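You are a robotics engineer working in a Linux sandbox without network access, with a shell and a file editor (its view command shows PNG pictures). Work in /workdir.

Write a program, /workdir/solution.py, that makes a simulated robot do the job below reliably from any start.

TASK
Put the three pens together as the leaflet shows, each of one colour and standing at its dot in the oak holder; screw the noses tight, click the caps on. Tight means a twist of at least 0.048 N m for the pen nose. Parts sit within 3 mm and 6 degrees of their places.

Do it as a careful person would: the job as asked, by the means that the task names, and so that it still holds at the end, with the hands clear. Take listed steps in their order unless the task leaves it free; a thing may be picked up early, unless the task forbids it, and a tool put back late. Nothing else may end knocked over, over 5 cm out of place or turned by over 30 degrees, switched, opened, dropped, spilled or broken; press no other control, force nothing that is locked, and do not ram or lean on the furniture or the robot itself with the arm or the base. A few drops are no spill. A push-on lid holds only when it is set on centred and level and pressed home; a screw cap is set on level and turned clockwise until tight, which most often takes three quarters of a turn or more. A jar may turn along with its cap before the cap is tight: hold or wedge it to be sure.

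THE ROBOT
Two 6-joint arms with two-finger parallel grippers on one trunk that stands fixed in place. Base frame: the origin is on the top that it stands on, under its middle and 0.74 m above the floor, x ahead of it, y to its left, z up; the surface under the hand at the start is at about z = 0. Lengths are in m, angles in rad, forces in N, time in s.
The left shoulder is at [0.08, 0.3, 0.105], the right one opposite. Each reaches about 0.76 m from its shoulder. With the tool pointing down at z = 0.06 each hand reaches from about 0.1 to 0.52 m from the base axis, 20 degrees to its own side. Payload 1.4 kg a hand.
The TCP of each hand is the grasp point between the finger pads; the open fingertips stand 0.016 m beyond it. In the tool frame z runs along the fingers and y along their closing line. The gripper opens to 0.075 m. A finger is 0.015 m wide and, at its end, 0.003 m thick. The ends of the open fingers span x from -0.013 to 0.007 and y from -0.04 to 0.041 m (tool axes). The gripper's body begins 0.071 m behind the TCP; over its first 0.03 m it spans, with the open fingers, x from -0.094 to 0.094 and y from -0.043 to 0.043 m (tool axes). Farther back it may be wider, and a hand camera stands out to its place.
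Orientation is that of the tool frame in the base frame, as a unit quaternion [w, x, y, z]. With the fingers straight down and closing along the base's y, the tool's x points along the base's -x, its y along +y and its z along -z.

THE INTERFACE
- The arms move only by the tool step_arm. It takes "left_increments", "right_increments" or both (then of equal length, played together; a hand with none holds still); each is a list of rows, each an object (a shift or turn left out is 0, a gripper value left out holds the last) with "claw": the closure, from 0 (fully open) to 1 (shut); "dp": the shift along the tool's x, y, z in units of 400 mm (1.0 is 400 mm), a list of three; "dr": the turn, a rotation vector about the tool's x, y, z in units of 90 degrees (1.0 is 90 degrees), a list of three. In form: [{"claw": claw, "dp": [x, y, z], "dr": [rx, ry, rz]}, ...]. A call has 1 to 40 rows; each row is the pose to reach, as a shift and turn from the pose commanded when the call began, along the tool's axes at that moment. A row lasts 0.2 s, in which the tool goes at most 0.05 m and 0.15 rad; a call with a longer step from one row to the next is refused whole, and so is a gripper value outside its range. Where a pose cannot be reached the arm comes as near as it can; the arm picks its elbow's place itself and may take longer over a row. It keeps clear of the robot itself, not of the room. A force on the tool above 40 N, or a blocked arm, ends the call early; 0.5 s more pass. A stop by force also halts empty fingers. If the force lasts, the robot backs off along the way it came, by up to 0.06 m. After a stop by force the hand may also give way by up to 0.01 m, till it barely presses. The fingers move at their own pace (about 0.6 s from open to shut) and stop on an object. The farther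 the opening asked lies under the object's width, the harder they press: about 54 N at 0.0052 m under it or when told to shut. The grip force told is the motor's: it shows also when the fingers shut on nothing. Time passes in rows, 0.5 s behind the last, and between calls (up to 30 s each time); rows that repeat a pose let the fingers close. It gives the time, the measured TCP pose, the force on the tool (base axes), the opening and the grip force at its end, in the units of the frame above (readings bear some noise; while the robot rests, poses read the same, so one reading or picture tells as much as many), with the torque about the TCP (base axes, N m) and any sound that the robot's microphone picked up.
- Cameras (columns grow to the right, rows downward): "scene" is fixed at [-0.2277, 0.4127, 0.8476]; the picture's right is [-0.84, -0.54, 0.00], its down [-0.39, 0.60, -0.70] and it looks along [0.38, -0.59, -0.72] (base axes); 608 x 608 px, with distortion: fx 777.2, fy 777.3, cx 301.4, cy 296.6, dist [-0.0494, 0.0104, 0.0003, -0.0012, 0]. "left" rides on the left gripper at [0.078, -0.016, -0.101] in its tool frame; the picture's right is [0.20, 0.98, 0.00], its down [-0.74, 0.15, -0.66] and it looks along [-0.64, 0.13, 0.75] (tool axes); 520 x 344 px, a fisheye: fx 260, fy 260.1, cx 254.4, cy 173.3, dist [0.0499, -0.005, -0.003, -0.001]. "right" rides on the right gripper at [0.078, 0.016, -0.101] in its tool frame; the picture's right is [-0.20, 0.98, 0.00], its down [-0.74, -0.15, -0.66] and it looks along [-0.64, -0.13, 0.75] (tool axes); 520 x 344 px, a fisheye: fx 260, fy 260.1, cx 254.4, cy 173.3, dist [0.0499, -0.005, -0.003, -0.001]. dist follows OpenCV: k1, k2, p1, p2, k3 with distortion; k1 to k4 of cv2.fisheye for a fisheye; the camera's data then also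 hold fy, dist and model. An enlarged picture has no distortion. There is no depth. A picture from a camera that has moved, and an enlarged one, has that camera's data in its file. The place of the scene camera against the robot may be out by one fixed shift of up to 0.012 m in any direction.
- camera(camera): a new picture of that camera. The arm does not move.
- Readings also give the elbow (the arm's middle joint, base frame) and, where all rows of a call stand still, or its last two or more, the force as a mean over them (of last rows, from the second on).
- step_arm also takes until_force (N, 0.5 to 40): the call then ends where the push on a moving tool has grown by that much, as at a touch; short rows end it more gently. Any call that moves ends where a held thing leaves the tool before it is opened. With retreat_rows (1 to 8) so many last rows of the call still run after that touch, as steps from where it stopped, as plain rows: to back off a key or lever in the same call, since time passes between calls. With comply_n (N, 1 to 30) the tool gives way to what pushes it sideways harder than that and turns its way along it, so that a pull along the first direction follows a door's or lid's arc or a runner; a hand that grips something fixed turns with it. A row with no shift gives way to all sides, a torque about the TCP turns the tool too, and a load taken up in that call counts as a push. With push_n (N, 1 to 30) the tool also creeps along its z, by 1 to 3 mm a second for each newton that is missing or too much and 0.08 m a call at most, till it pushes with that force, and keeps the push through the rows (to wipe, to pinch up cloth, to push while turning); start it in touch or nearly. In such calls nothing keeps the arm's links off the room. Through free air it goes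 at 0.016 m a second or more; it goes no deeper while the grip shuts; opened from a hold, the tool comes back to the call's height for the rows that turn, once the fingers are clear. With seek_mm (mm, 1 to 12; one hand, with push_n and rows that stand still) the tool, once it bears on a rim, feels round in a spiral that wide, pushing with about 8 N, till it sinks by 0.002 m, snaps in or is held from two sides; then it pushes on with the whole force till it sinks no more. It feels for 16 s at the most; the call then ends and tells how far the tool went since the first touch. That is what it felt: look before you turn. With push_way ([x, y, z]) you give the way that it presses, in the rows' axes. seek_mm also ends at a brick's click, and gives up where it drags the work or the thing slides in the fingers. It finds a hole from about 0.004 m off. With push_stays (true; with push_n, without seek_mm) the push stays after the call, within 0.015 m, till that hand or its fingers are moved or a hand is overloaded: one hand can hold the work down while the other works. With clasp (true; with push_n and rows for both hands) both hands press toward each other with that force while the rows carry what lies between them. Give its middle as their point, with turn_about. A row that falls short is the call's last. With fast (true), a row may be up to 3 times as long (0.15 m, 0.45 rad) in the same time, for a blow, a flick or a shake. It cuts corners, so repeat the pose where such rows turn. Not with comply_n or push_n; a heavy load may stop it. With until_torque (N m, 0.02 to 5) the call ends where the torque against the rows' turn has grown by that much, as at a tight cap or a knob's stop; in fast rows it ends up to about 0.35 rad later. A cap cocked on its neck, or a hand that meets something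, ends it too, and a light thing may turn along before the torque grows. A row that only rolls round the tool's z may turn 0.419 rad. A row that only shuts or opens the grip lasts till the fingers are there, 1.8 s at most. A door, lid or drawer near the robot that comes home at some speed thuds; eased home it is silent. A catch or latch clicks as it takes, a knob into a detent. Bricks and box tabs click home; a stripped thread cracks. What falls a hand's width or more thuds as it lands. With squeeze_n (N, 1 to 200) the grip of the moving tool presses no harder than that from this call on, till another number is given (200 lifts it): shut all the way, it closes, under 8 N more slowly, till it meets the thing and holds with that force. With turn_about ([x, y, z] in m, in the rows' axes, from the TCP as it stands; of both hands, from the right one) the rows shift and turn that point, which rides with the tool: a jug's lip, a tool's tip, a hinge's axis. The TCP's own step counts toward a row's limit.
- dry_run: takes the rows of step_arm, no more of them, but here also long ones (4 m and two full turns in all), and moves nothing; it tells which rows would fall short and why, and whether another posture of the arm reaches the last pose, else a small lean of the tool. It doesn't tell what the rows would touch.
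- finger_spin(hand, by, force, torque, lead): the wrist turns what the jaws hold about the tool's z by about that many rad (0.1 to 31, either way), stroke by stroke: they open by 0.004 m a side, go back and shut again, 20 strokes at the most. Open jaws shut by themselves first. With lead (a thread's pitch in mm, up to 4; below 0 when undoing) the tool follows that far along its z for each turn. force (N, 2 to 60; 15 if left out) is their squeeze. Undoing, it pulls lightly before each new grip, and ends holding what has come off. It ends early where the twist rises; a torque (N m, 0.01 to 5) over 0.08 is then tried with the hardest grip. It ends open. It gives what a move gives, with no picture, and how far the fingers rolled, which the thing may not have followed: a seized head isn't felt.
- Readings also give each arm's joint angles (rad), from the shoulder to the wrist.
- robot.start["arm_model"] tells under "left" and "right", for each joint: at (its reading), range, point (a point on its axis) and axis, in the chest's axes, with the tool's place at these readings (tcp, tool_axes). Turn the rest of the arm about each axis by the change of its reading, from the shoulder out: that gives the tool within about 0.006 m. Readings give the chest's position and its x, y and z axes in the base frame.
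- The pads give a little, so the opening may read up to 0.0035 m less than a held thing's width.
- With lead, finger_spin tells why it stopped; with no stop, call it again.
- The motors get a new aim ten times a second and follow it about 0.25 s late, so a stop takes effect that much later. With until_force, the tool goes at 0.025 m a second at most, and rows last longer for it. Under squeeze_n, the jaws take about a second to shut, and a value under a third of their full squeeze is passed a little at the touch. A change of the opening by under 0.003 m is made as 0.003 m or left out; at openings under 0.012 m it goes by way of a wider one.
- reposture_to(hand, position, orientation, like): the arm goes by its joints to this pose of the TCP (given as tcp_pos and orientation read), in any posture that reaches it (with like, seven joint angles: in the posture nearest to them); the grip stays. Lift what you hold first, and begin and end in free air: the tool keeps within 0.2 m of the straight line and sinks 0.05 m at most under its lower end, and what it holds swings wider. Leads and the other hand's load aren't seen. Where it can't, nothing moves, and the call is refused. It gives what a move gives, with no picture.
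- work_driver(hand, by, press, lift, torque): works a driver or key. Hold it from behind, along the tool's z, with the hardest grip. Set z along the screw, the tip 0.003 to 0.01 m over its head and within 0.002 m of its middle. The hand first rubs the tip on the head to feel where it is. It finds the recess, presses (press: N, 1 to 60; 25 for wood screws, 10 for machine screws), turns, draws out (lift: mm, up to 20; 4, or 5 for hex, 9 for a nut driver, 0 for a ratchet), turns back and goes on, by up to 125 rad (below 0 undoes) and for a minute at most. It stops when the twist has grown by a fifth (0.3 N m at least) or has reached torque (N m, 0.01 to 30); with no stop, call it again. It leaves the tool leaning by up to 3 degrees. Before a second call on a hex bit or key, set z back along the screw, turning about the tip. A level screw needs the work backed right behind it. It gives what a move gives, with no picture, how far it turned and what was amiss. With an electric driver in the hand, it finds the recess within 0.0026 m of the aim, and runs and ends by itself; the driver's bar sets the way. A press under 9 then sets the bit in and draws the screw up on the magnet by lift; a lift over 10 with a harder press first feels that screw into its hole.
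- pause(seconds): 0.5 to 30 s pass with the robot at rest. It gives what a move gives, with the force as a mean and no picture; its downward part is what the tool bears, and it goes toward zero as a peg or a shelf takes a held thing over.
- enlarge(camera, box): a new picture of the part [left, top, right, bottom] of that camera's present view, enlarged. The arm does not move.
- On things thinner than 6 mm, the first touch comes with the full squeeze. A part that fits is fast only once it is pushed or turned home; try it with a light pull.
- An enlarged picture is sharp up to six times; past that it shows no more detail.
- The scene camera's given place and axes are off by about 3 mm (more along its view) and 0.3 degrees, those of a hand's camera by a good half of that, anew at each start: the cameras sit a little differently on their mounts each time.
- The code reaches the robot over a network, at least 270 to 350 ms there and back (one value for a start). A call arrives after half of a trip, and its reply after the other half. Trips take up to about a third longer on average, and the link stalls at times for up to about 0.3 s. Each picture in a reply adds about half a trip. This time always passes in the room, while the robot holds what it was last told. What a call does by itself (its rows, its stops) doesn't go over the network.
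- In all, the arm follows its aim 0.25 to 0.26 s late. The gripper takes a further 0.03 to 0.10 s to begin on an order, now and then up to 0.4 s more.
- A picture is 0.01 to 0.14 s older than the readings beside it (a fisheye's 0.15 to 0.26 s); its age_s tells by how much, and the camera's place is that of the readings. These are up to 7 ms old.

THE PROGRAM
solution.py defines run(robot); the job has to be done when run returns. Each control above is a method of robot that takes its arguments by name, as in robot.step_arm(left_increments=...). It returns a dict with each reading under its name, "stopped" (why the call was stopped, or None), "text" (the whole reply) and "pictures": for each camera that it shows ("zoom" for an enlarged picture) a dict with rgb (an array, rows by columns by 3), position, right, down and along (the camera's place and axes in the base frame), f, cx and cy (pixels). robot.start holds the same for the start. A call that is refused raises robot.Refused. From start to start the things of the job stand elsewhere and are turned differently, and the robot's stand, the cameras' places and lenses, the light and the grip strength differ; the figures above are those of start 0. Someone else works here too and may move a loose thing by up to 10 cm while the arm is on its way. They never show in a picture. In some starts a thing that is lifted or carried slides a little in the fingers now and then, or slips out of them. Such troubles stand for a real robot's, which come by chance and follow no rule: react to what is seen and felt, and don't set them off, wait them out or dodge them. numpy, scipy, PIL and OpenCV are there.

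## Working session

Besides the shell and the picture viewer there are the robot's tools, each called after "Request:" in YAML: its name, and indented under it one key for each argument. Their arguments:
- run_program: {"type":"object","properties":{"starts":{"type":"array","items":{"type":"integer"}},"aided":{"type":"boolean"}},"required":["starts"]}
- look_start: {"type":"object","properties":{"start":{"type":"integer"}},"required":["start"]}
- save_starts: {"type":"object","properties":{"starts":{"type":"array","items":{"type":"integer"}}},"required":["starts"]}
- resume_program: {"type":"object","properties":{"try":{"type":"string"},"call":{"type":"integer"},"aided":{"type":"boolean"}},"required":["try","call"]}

Start 0 reads:
clock: 0.0
left_tcp_pos: [0.3976, 0.2935, 0.1099]
left_orientation: [-0.006, -0.004, 1.0, -0.005]
left_wrist_force: [0.3, 1.1, 0.0]
left_ft_torque: [-0.05, -0.01, 0.02]
left_finger_gap: 0.0749
left_finger_force: 0.0
left_joint angles: [0.012, 0.44, 0.0, 1.349, 1.365, 1.56, 0.019]
left_elbow: [0.1921, 0.2979, 0.344]
right_tcp_pos: [0.1579, -0.5381, 0.1263]
right_orientation: [-0.006, 0.007, 1.0, 0.003]
right_wrist_force: [0.7, -0.8, -0.6]
right_ft_torque: [0.02, -0.04, -0.01]
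right_finger_gap: 0.0749
right_finger_force: 0.1
right_joint angles: [-1.03, 0.031, 0.0, 1.791, 1.33, 1.58, -1.016]
right_elbow: [0.0749, -0.3241, 0.3689]
chest position: [-0.0001, -0.0001, 0.1051]
chest axes: [[1.0, 0.0, 0.0], [0.0, 1.0, 0.0], [0.0, 0.0, 1.0]]
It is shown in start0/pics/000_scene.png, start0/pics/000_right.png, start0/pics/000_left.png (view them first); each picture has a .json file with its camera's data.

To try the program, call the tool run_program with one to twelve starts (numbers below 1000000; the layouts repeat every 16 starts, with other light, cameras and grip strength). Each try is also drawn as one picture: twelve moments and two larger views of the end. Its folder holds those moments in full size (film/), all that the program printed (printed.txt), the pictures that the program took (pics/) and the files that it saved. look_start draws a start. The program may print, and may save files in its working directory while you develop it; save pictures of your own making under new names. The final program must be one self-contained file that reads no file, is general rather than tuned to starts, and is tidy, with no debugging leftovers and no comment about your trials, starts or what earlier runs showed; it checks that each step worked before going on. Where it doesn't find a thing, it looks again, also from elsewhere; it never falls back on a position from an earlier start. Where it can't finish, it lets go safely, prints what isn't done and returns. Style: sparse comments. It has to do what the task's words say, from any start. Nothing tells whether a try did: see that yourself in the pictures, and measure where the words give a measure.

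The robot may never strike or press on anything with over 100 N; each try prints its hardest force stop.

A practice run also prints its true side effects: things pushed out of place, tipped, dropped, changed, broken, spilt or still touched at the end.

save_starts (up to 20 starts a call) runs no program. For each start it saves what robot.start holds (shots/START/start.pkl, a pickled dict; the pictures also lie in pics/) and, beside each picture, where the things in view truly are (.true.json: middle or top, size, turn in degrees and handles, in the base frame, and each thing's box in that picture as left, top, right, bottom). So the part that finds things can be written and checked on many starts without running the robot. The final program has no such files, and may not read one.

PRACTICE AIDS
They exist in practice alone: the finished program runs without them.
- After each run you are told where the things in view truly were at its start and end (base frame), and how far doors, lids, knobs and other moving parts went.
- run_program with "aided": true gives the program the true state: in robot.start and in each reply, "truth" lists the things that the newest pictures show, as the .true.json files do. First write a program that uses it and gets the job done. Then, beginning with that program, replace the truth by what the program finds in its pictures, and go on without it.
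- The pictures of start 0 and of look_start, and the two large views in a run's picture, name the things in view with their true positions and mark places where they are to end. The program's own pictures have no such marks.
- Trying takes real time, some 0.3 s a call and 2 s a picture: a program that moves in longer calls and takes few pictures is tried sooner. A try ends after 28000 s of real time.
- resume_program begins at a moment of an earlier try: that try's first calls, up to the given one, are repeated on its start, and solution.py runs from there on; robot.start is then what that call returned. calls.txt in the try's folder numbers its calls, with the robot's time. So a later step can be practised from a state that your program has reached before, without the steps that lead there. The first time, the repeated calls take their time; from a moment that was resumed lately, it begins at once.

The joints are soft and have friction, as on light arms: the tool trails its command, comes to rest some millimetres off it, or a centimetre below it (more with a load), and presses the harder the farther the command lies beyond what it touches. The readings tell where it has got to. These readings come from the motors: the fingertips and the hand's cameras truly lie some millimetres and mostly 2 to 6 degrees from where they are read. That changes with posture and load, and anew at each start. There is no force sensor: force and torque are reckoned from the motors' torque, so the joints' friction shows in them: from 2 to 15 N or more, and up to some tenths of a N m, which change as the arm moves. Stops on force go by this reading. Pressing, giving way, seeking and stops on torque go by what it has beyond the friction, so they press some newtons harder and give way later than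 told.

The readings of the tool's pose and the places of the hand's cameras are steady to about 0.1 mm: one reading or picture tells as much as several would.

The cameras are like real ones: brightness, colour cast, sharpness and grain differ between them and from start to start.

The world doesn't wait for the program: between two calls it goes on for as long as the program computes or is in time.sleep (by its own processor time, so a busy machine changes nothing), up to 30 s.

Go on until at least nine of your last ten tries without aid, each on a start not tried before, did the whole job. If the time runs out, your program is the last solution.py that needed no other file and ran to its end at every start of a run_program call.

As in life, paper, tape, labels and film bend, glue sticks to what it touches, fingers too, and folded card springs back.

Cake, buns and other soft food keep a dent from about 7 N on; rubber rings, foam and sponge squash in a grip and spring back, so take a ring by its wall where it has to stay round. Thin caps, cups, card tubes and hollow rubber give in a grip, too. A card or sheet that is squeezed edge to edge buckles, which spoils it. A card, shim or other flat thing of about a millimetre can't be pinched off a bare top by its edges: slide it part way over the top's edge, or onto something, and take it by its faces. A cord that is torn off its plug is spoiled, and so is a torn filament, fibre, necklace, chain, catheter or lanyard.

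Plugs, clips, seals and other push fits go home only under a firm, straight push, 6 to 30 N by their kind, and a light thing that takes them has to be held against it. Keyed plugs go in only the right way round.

```bash
cd /workdir; ls -laR . | head -50; cat start0/pics/*.json; nproc; free -g; python3 -V
```

```text
.:
total 16
drwxr-xr-x  4 agent agent 4096 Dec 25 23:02 .
drwxr-xr-x 22 root  root  4096 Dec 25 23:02 ..
drwxr-xr-x  2 agent agent 4096 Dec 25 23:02 pics
drwxr-xr-x  3 agent agent 4096 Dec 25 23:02 start0

./pics:
total 8
drwxr-xr-x 2 agent agent 4096 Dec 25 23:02 .
drwxr-xr-x 4 agent agent 4096 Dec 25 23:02 ..

./start0:
total 12
drwxr-xr-x 3 agent agent 4096 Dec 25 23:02 .
drwxr-xr-x 4 agent agent 4096 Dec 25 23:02 ..
drwxr-xr-x 2 agent agent 4096 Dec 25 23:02 pics

./start0/pics:
total 904
drwxr-xr-x 2 agent agent   4096 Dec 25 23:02 .
drwxr-xr-x 3 agent agent   4096 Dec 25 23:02 ..
-rw-r--r-- 1 agent agent    274 Jan  1  1970 000_left.json
-rw-r--r-- 1 agent agent 198113 Jan  1  1970 000_left.png
-rw-r--r-- 1 agent agent    275 Jan  1  1970 000_right.json
-rw-r--r-- 1 agent agent 236920 Jan  1  1970 000_right.png
-rw-r--r-- 1 agent agent    279 Jan  1  1970 000_scene.json
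-rw-r--r-- 1 agent agent 466085 Jan  1  1970 000_scene.png
{"position": [0.3217, 0.2764, 0.2114], "right": [-0.2103, 0.9776, -0.0067], "down": [0.7457, 0.1649, 0.6454], "along": [0.6322, 0.1308, -0.7638], "f": 260.0, "cx": 254.4, "cy": 173.3, "fy": 260.1, "dist": [0.0499, -0.005, -0.003, -0.001], "model": "fisheye", "age_s": 0.258}{"position": [0.0817, -0.5218, 0.2286], "right": [0.2159, 0.9764, 0.0024], "down": [0.7454, -0.1664, 0.6455], "along": [0.6308, -0.1376, -0.7637], "f": 260.0, "cx": 254.4, "cy": 173.3, "fy": 260.1, "dist": [0.0499, -0.005, -0.003, -0.001], "model": "fisheye", "age_s": 0.199}{"position": [-0.2277, 0.4127, 0.8476], "right": [-0.8396, -0.5433, 0.0], "down": [-0.3886, 0.6006, -0.6988], "along": [0.3796, -0.5867, -0.7153], "f": 777.2, "cx": 301.4, "cy": 296.6, "fy": 777.3, "dist": [-0.0494, 0.0104, 0.0003, -0.0012, 0], "model": "radial", "age_s": 0.086}2
               total        used        free      shared  buff/cache   available
Mem:               3           0           3           0           0           3
Swap:              0           0           0
Python 3.13.15
```

View /workdir/start0/pics/000_scene.png

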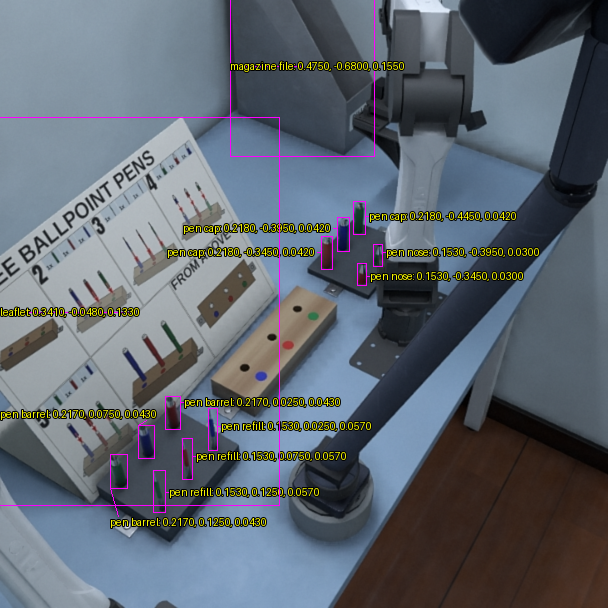

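View /workdir/start0/pics/000_right.png

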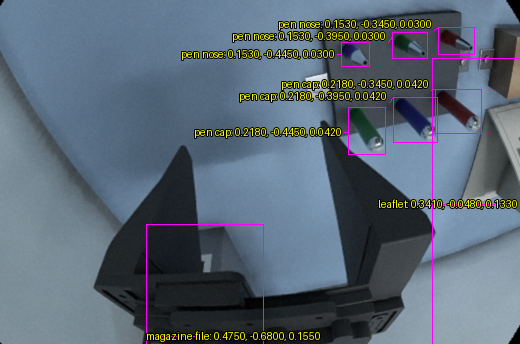

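View /workdir/start0/pics/000_left.png

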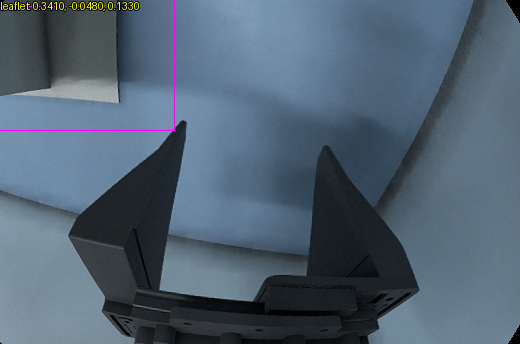

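Request:
save_starts:
  starts: [0,1,2,3,4,5,6,7,8,9,10,11,12,13,14,15]

```text
shots/0: start.pkl, pics/000_scene.true.json, pics/000_right.true.json, pics/000_left.true.json
shots/1: start.pkl, pics/000_scene.true.json, pics/000_right.true.json, pics/000_left.true.json
shots/2: start.pkl, pics/000_scene.true.json, pics/000_right.true.json, pics/000_left.true.json
shots/3: start.pkl, pics/000_scene.true.json, pics/000_right.true.json, pics/000_left.true.json
shots/4: start.pkl, pics/000_scene.true.json, pics/000_right.true.json, pics/000_left.true.json
shots/5: start.pkl, pics/000_scene.true.json, pics/000_right.true.json, pics/000_left.true.json
shots/6: start.pkl, pics/000_scene.true.json, pics/000_right.true.json, pics/000_left.true.json
shots/7: start.pkl, pics/000_scene.true.json, pics/000_right.true.json, pics/000_left.true.json
shots/8: start.pkl, pics/000_scene.true.json, pics/000_right.true.json, pics/000_left.true.json
shots/9: start.pkl, pics/000_scene.true.json, pics/000_right.true.json, pics/000_left.true.json
shots/10: start.pkl, pics/000_scene.true.json, pics/000_right.true.json, pics/000_left.true.json
shots/11: start.pkl, pics/000_scene.true.json, pics/000_right.true.json, pics/000_left.true.json
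shots/12: start.pkl, pics/000_scene.true.json, pics/000_right.true.json, pics/000_left.true.json
shots/13: start.pkl, pics/000_scene.true.json, pics/000_right.true.json, pics/000_left.true.json
shots/14: start.pkl, pics/000_scene.true.json, pics/000_right.true.json, pics/000_left.true.json
shots/15: start.pkl, pics/000_scene.true.json, pics/000_right.true.json, pics/000_left.true.json
```

```bash
cd /workdir; cat > solution.py <<'EOF'
import pickle
def run(robot):
    print(robot.start.keys())
    print(robot.start['text'])
    print(robot.start['arm_model'])
    print(robot.start.get('truth'))
    for box in ([0,110,300,410],[0,250,260,510],[80,370,260,550],[200,270,360,430],[290,180,410,300]):
        r=robot.enlarge(camera='scene',box=box)
        print(r['text'])
        print({k:(v if k!='rgb' else v.shape) for k,v in r['pictures']['zoom'].items()})
EOF
```

```text
(no output)
```

Request:
run_program:
  starts: [0]
  aided: true

```text
start 0: the program ran to its end; ended at 2 s after 5 calls; force stops 0; side effects: none; picture: runs/002_start0/film.png
truly, at the start (base frame, m): pen barrel middle [0.217, 0.075, 0.043], turned -90.0 degrees; pen refill middle [0.153, 0.025, 0.057], turned -90.0 degrees; pen barrel middle [0.217, 0.025, 0.043], turned -90.0 degrees; pen refill middle [0.153, 0.075, 0.057], turned -90.0 degrees; pen barrel middle [0.217, 0.125, 0.043], turned -90.0 degrees; pen refill middle [0.153, 0.125, 0.057], turned -90.0 degrees; pen nose middle [0.153, -0.445, 0.03], turned -90.0 degrees; pen cap middle [0.218, -0.395, 0.042], turned -90.0 degrees; pen nose middle [0.153, -0.345, 0.03], turned -90.0 degrees; pen cap middle [0.218, -0.345, 0.042], turned -90.0 degrees; pen nose middle [0.153, -0.395, 0.03], turned -90.0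 degrees; pen cap middle [0.218, -0.445, 0.042], turned -90.0 degrees; leaflet middle [0.341, -0.048, 0.133], turned -89.0 degrees; magazine file middle [0.475, -0.68, 0.155], turned -92.0 degrees
truly, at the end (base frame, m): pen barrel middle [0.217, 0.075, 0.043], turned -90.0 degrees; pen refill middle [0.153, 0.025, 0.057], turned -90.0 degrees; pen barrel middle [0.217, 0.025, 0.043], turned -90.0 degrees; pen refill middle [0.153, 0.075, 0.057], turned -90.0 degrees; pen barrel middle [0.217, 0.125, 0.043], turned -90.0 degrees; pen refill middle [0.153, 0.125, 0.057], turned -90.0 degrees; pen nose middle [0.153, -0.445, 0.03], turned -90.0 degrees; pen cap middle [0.218, -0.395, 0.042], turned -90.0 degrees; pen nose middle [0.153, -0.345, 0.03], turned -90.0 degrees; pen cap middle [0.218, -0.345, 0.042], turned -90.0 degrees; pen nose middle [0.153, -0.395, 0.03], turned -90.0 degrees; pen cap middle [0.218, -0.445, 0.042], turned -90.0 degrees; leaflet middle [0.341, -0.048, 0.133], turned -89.0 degrees; magazine file middle [0.475, -0.68, 0.155], turned -92.0 degrees
 cap', 'centre': [0.218, -0.395, 0.042], 'size': [0.016, 0.017, 0.059], 'yaw': -90.0, 'tilt': 0, 'foot_top_z': [0.012, 0.071]}, {'name': 'pen nose', 'centre': [0.153, -0.345, 0.03], 'size': [0.014, 0.014, 0.036], 'yaw': -90.0, 'tilt': 0, 'foot_top_z': [0.012, 0.048]}, {'name': 'pen cap', 'centre': [0.218, -0.345, 0.042], 'size': [0.016, 0.017, 0.059], 'yaw': -90.0, 'tilt': 0, 'foot_top_z': [0.012, 0.071]}, {'name': 'pen nose', 'centre': [0.153, -0.395, 0.03], 'size': [0.014, 0.014, 0.036], 'yaw': -90.0, 'tilt': 0, 'foot_top_z': [0.012, 0.048]}, {'name': 'pen cap', 'centre': [0.218, -0.445, 0.042], 'size': [0.016, 0.017, 0.059], 'yaw': -90.0, 'tilt': 0, 'foot_top_z': [0.012, 0.071]}, {'name':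 'leaflet', 'centre': [0.341, -0.048, 0.133], 'size': [0.42, 0.193, 0.265], 'yaw': -89.0, 'tilt': 0, 'foot_top_z': [0.0, 0.265]}, {'name': 'magazine file', 'centre': [0.475, -0.68, 0.155], 'size': [0.095, 0.25, 0.31], 'yaw': -92.0, 'tilt': 0, 'foot_top_z': [0.0, 0.31]}]
2.01 times; it has an f, cx and cy of its own
{'position': array([-0.2277,  0.4127,  0.8476]), 'right': array([-0.8396, -0.5433,  0.    ]), 'down': array([-0.3886,  0.6006, -0.6988]), 'along': array([ 0.3796, -0.5867, -0.7153]), 'f': 1561.4, 'cx': 610.5, 'cy': 378.5, 'age_s': 0.076, 'rgb': (608, 608, 3)}
2.31 times; it has an f, cx and cy of its own
{'position': array([-0.2277,  0.4127,  0.8476]), 'right': array([-0.8396, -0.5433,  0.    ]), 'down': array([-0.3886,  0.6006, -0.6988]), 'along': array([ 0.3796, -0.5867, -0.7153]), 'f': 1798.7, 'cx': 703.8, 'cy': 108.9, 'age_s': 0.07, 'rgb': (608, 608, 3)}
3.34 times; it has an f, cx and cy of its own
{'position': array([-0.2277,  0.4127,  0.8476]), 'right': array([-0.8396, -0.5433,  0.    ]), 'down': array([-0.3886,  0.6006, -0.6988]), 'along': array([ 0.3796, -0.5867, -0.7153]), 'f': 2597.4, 'cx': 745.8, 'cy': -245.6, 'age_s': 0.064, 'rgb': (608, 608, 3)}
3.79 times; it has an f, cx and cy of its own
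{'position': array([-0.2277,  0.4127,  0.8476]), 'right': array([-0.8396, -0.5433,  0.    ]), 'down': array([-0.3886,  0.6006, -0.6988]), 'along': array([ 0.3796, -0.5867, -0.7153]), 'f': 2947.3, 'cx': 385.0, 'cy': 100.9, 'age_s': 0.058, 'rgb': (608, 608, 3)}
5.05 times; it has an f, cx and cy of its own
{'position': array([-0.2277,  0.4127,  0.8476]), 'right': array([-0.8396, -0.5433,  0.    ]), 'down': array([-0.3886,  0.6006, -0.6988]), 'along': array([ 0.3796, -0.5867, -0.7153]), 'f': 3927.7, 'cx': 57.7, 'cy': 590.6, 'age_s': 0.109, 'rgb': (608, 608, 3)}
```

```bash
cd /workdir; ls -R runs | head -50; cat runs/002_start0/printed.txt | head -c 7000; cat runs/002_start0/calls.txt; ls shots/0 shots/0/pics; cat shots/0/pics/000_scene.true.json
```

```text
runs:
002_start0

runs/002_start0:
calls.txt
film
film.png
pics
printed.txt
solution.py

runs/002_start0/film:
00_0s.png
01_0s.png
02_0s.png
03_0s.png
04_0s.png
05_0s.png
06_2s.png
07_2s.png
08_2s.png
09_2s.png
10_2s.png
11_2s.png

runs/002_start0/pics:
000_left.json
000_left.png
000_right.json
000_right.png
000_scene.json
000_scene.png
001_zoom.json
001_zoom.png
002_zoom.json
002_zoom.png
003_zoom.json
003_zoom.png
004_zoom.json
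004_zoom.png
005_zoom.json
005_zoom.png
dict_keys(['stopped', 'text', 'clock', 'left_tcp_pos', 'left_orientation', 'left_wrist_force', 'left_ft_torque', 'left_finger_gap', 'left_finger_force', 'left_joint angles', 'left_elbow', 'right_tcp_pos', 'right_orientation', 'right_wrist_force', 'right_ft_torque', 'right_finger_gap', 'right_finger_force', 'right_joint angles', 'right_elbow', 'chest position', 'chest axes', 'truth', 'pictures', 'arm_model'])
clock: 0.0
left_tcp_pos: [0.3976, 0.2935, 0.1099]
left_orientation: [-0.006, -0.004, 1.0, -0.005]
left_wrist_force: [0.3, 1.1, 0.0]
left_ft_torque: [-0.05, -0.01, 0.02]
left_finger_gap: 0.0749
left_finger_force: 0.0
left_joint angles: [0.012, 0.44, 0.0, 1.349, 1.365, 1.56, 0.019]
left_elbow: [0.1921, 0.2979, 0.344]
right_tcp_pos: [0.1579, -0.5381, 0.1263]
right_orientation: [-0.006, 0.007, 1.0, 0.003]
right_wrist_force: [0.7, -0.8, -0.6]
right_ft_torque: [0.02, -0.04, -0.01]
right_finger_gap: 0.0749
right_finger_force: 0.1
right_joint angles: [-1.03, 0.031, 0.0, 1.791, 1.33, 1.58, -1.016]
right_elbow: [0.0749, -0.3241, 0.3689]
chest position: [-0.0001, -0.0001, 0.1051]
chest axes: [[1.0, 0.0, 0.0], [0.0, 1.0, 0.0], [0.0, 0.0, 1.0]]
{'left': {'at': [0.01152, 0.43965, 0.0, 1.34862, 1.3652, 1.56085, 0.01868], 'range': [[-2.58309, 3.01942], [-1.53589, 2.05949], [0.0, 0.0], [0.03491, 3.05433], [-1.53589, 1.53589], [0.03491, 3.10669], [-2.05949, 2.05949]], 'point': [[0.06, 0.3, -0.0409], [0.08, 0.2997, 0.0], [0.08, 0.2997, 0.0], [0.1924, 0.2984, 0.2389], [0.4445, 0.2955, 0.2446], [0.4831, 0.2951, 0.1702], [0.4432, 0.2952, 0.1353]], 'axis': [[0.0, 0.0, -1.0], [0.0116, 0.9999, 0.0], [0.0, 0.0, 0.0], [0.0116, 0.9999, 0.0], [0.0116, 0.9999, 0.0], [0.9999, -0.0116, -0.0119], [0.012, 0.0097, 0.9999]], 'slides': [False, False, False, False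, False, False, False], 'tcp': [0.3977, 0.2936, 0.0049], 'tool_axes': [[-0.9999, -0.0071, 0.0121], [-0.0072, 0.9999, -0.0096], [-0.012, -0.0097, -0.9999]]}, 'right': {'at': [-1.02905, 0.03159, 0.0, 1.79106, 1.33046, 1.579, -1.01508], 'range': [[-2.58309, 3.01942], [-1.53589, 2.05949], [0.0, 0.0], [0.03491, 3.05433], [-1.53589, 1.53589], [0.03491, 3.10669], [-2.05949, 2.05949]], 'point': [[0.06, -0.3, -0.0409], [0.0703, -0.3171, 0.0], [0.0703, -0.3171, 0.0], [0.0746, -0.3243, 0.2639], [0.2047, -0.5404, 0.261], [0.2246, -0.5735, 0.1865], [0.2038, -0.5394, 0.1517]], 'axis': [[0.0, 0.0, 1.0], [0.8568, 0.5157, 0.0], [0.0, 0.0, 0.0], [0.8568, 0.5157, 0.0], [0.8568, 0.5157, 0.0], [-0.5157, 0.8567, 0.0115], [-0.0129, 0.0056, -0.9999]], 'slides': [False, False, False, False, False, False, False], 'tcp': [0.1581, -0.5381, 0.0213], 'tool_axes': [[-0.9998, 0.0138, 0.013], [0.0139, 0.9999, 0.0054], [-0.0129, 0.0056, -0.9999]]}}
[{'name': 'pen barrel', 'centre': [0.217, 0.075, 0.043], 'size': [0.013, 0.013, 0.076], 'yaw': -90.0, 'tilt': 0, 'foot_top_z': [0.005, 0.081]}, {'name': 'pen refill', 'centre': [0.153, 0.025, 0.057], 'size': [0.006, 0.006, 0.104], 'yaw': -90.0, 'tilt': 0, 'foot_top_z': [0.005, 0.109]}, {'name': 'pen barrel', 'centre': [0.217, 0.025, 0.043], 'size': [0.013, 0.013, 0.076], 'yaw': -90.0, 'tilt': 0, 'foot_top_z': [0.005, 0.081]}, {'name': 'pen refill', 'centre': [0.153, 0.075, 0.057], 'size': [0.006, 0.006, 0.104], 'yaw': -90.0, 'tilt': 0, 'foot_top_z': [0.005, 0.109]}, {'name': 'pen barrel', 'centre': [0.217, 0.125, 0.043], 'size': [0.013, 0.013, 0.076], 'yaw': -90.0, 'tilt': 0, 'foot_top_z': [0.005, 0.081]}, {'name': 'pen refill', 'centre': [0.153, 0.125, 0.057], 'size': [0.006, 0.006, 0.104], 'yaw': -90.0, 'tilt': 0, 'foot_top_z': [0.005, 0.109]}, {'name': 'pen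 nose', 'centre': [0.153, -0.445, 0.03], 'size': [0.014, 0.014, 0.036], 'yaw': -90.0, 'tilt': 0, 'foot_top_z': [0.012, 0.048]}, {'name': 'pen cap', 'centre': [0.218, -0.395, 0.042], 'size': [0.016, 0.017, 0.059], 'yaw': -90.0, 'tilt': 0, 'foot_top_z': [0.012, 0.071]}, {'name': 'pen nose', 'centre': [0.153, -0.345, 0.03], 'size': [0.014, 0.014, 0.036], 'yaw': -90.0, 'tilt': 0, 'foot_top_z': [0.012, 0.048]}, {'name': 'pen cap', 'centre': [0.218, -0.345, 0.042], 'size': [0.016, 0.017, 0.059], 'yaw': -90.0, 'tilt': 0, 'foot_top_z': [0.012, 0.071]}, {'name': 'pen nose', 'centre': [0.153, -0.395, 0.03], 'size': [0.014, 0.014, 0.036], 'yaw': -90.0, 'tilt': 0, 'foot_top_z': [0.012, 0.048]}, {'name': 'pen cap', 'centre': [0.218, -0.445, 0.042], 'size': [0.016, 0.017, 0.059], 'yaw': -90.0, 'tilt': 0, 'foot_top_z': [0.012, 0.071]}, {'name': 'leaflet', 'centre': [0.341, -0.048, 0.133], 'size': [0.42, 0.193, 0.265], 'yaw': -89.0, 'tilt': 0, 'foot_top_z': [0.0, 0.265]}, {'name': 'magazine file', 'centre': [0.475, -0.68, 0.155], 'size': [0.095, 0.25, 0.31], 'yaw': -92.0, 'tilt': 0, 'foot_top_z': [0.0, 0.31]}]
2.01 times; it has an f, cx and cy of its own
{'position': array([-0.2277,  0.4127,  0.8476]), 'right': array([-0.8396, -0.5433,  0.    ]), 'down': array([-0.3886,  0.6006, -0.6988]), 'along': array([ 0.3796, -0.5867, -0.7153]), 'f': 1561.4, 'cx': 610.5, 'cy': 378.5, 'age_s': 0.076, 'rgb': (608, 608, 3)}
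2.31 times; it has an f, cx and cy of its own
{'position': array([-0.2277,  0.4127,  0.8476]), 'right': array([-0.8396, -0.5433,  0.    ]), 'down': array([-0.3886,  0.6006, -0.6988]), 'along': array([ 0.3796, -0.5867, -0.7153]), 'f': 1798.7, 'cx': 703.8, 'cy': 108.9, 'age_s': 0.07, 'rgb': (608, 608, 3)}
3.34 times; it has an f, cx and cy of its own
{'position': array([-0.2277,  0.4127,  0.8476]), 'right': array([-0.8396, -0.5433,  0.    ]), 'down': array([-0.3886,  0.6006, -0.6988]), 'along': array([ 0.3796, -0.5867, -0.7153]), 'f': 2597.4, 'cx': 745.8, 'cy': -245.6, 'age_s': 0.064, 'rgb': (608, 608, 3)}
3.79 times; it has an f, cx and cy of its own
{'position': array([-0.2277,  0.4127,  0.8476]), 'right': array([-0.8396, -0.5433,  0.    ]), 'down': array([-0.3886,  0.6006, -0.6988]), 'along': array([ 0.3796, -0.5867, -0.7153]), 'f': 2947.3, 'cx': 385.0, 'cy': 100.9, 'age_s': 0.058, 'rgb': (608, 608, 3)}
5.05 times; it has an f, cx and cy of its own
{'position': array([-0.2277,  0.4127,  0.8476]), 'right': array([-0.8396, -0.5433,  0.    ]), 'down': array([-0.3886,  0.6006, -0.6988]), 'along': array([ 0.3796, -0.5867, -0.7153]), 'f': 3927.7, 'cx': 57.7, 'cy': 590.6, 'age_s': 0.109, 'rgb': (608, 608, 3)}
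1 0.2 s enlarge
2 0.7 s enlarge
3 1.1 s enlarge
4 1.6 s enlarge
5 2.0 s enlarge
shots/0:
pics
start.pkl

shots/0/pics:
000_left.json
000_left.png
000_left.true.json
000_right.json
000_right.png
000_right.true.json
000_scene.json
000_scene.png
000_scene.true.json
{"time_s": 0.0, "things": [{"name": "pen barrel", "centre": [0.217, 0.075, 0.043], "size": [0.013, 0.013, 0.076], "yaw": -90.0, "tilt": 0, "foot_top_z": [0.005, 0.081], "box": [138, 425, 154, 458]}, {"name": "pen refill", "centre": [0.153, 0.025, 0.057], "size": [0.006, 0.006, 0.104], "yaw": -90.0, "tilt": 0, "foot_top_z": [0.005, 0.109], "box": [208, 408, 217, 450]}, {"name": "pen barrel", "centre": [0.217, 0.025, 0.043], "size": [0.013, 0.013, 0.076], "yaw": -90.0, "tilt": 0, "foot_top_z": [0.005, 0.081], "box": [165, 396, 180, 429]}, {"name": "pen refill", "centre": [0.153, 0.075, 0.057], "size": [0.006, 0.006, 0.104], "yaw": -90.0, "tilt": 0, "foot_top_z": [0.005, 0.109], "box": [182, 438, 192, 479]}, {"name": "pen barrel", "centre": [0.217, 0.125, 0.043], "size": [0.013, 0.013, 0.076], "yaw": -90.0, "tilt": 0, "foot_top_z": [0.005, 0.081], "box": [110, 454, 127, 488]}, {"name": "pen refill", "centre": [0.153, 0.125, 0.057], "size": [0.006, 0.006, 0.104], "yaw": -90.0, "tilt": 0, "foot_top_z": [0.005, 0.109], "box": [153, 470, 165, 512]}, {"name": "pen nose", "centre": [0.153, -0.445, 0.03], "size": [0.014, 0.014, 0.036], "yaw": -90.0, "tilt": 0, "foot_top_z": [0.012, 0.048]}, {"name": "pen cap", "centre": [0.218, -0.395, 0.042], "size": [0.016, 0.017, 0.059], "yaw": -90.0, "tilt": 0, "foot_top_z": [0.012, 0.071], "box": [337, 217, 349, 251]}, {"name": "pen nose", "centre": [0.153, -0.345, 0.03], "size": [0.014, 0.014, 0.036], "yaw": -90.0, "tilt": 0, "foot_top_z": [0.012, 0.048], "box": [357, 263, 366, 285]},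 {"name": "pen cap", "centre": [0.218, -0.345, 0.042], "size": [0.016, 0.017, 0.059], "yaw": -90.0, "tilt": 0, "foot_top_z": [0.012, 0.071], "box": [321, 236, 332, 269]}, {"name": "pen nose", "centre": [0.153, -0.395, 0.03], "size": [0.014, 0.014, 0.036], "yaw": -90.0, "tilt": 0, "foot_top_z": [0.012, 0.048], "box": [373, 244, 382, 266]}, {"name": "pen cap", "centre": [0.218, -0.445, 0.042], "size": [0.016, 0.017, 0.059], "yaw": -90.0, "tilt": 0, "foot_top_z": [0.012, 0.071], "box": [353, 201, 365, 234]}, {"name": "leaflet", "centre": [0.341, -0.048, 0.133], "size": [0.42, 0.193, 0.265], "yaw": -89.0, "tilt": 0, "foot_top_z": [0.0, 0.265], "box": [-13, 117, 279, 505]}, {"name": "magazine file", "centre": [0.475, -0.68, 0.155], "size": [0.095, 0.25, 0.31], "yaw": -92.0, "tilt": 0, "foot_top_z": [0.0, 0.31], "box": [230, -18, 374, 156]}]}
```

View /workdir/runs/002_start0/film.png

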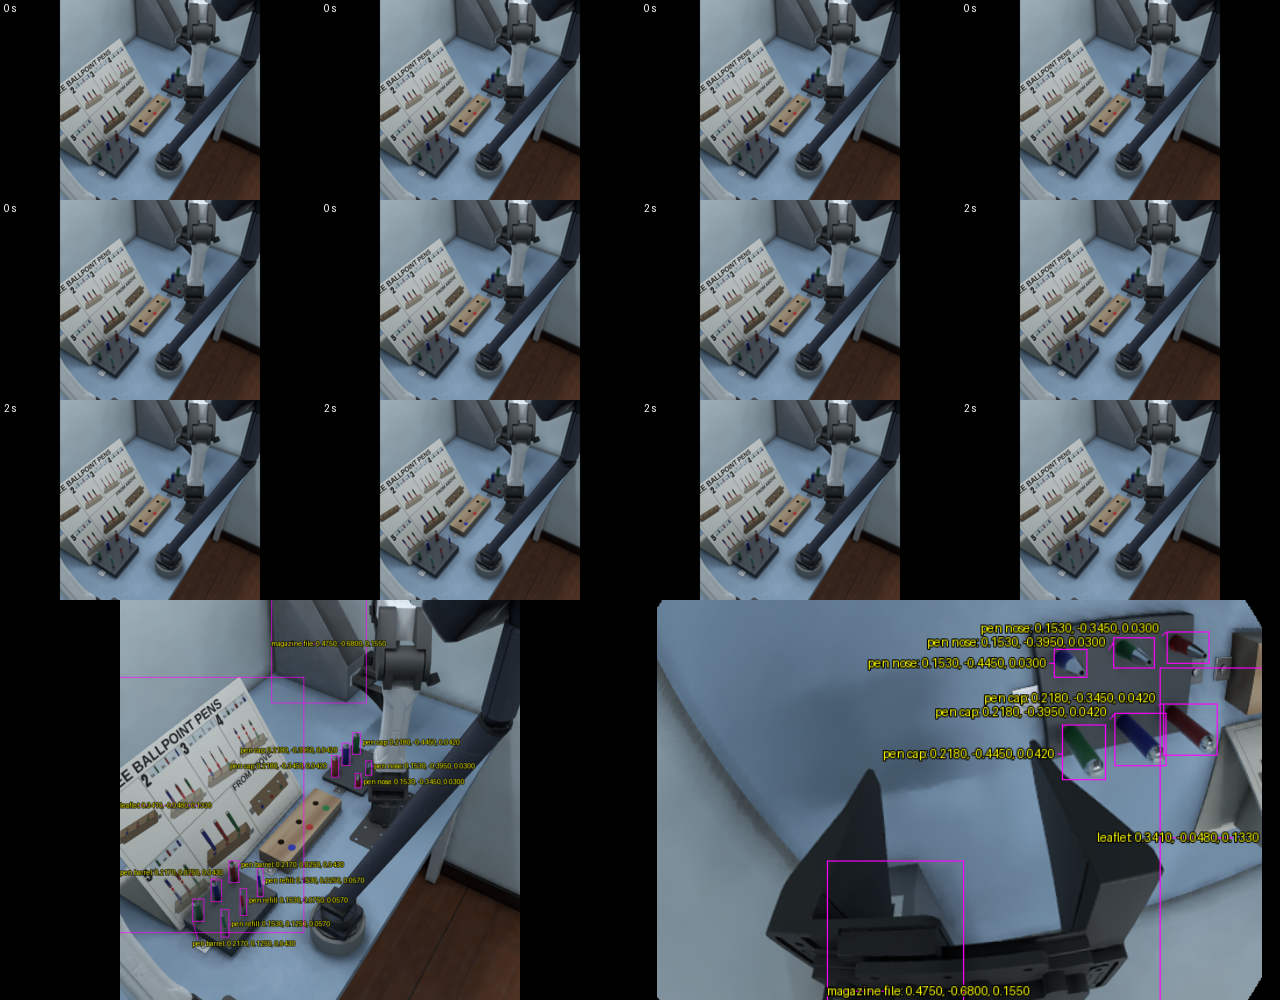

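```bash
cd /workdir; python3 -c "
from PIL import Image
ims=[Image.open(f'runs/002_start0/pics/00{i}_zoom.png') for i in range(1,6)]
W=Image.new('RGB',(608*2,608))
W.paste(ims[0],(0,0));W.paste(ims[1],(608,0));W.resize((1824,912),Image.LANCZOS).save('pics/a.png')
W=Image.new('RGB',(608*3,608))
for i in range(3):W.paste(ims[2+i],(608*i,0))
W.save('pics/b.png')
W=Image.new('RGB',(456*4,456*4))
for i in range(16):
    W.paste(Image.open(f'shots/{i}/pics/000_scene.png').resize((456,456),Image.LANCZOS),(456*(i%4),456*(i//4)))
W.save('pics/c.png')
"
```

```text
(no output)
```

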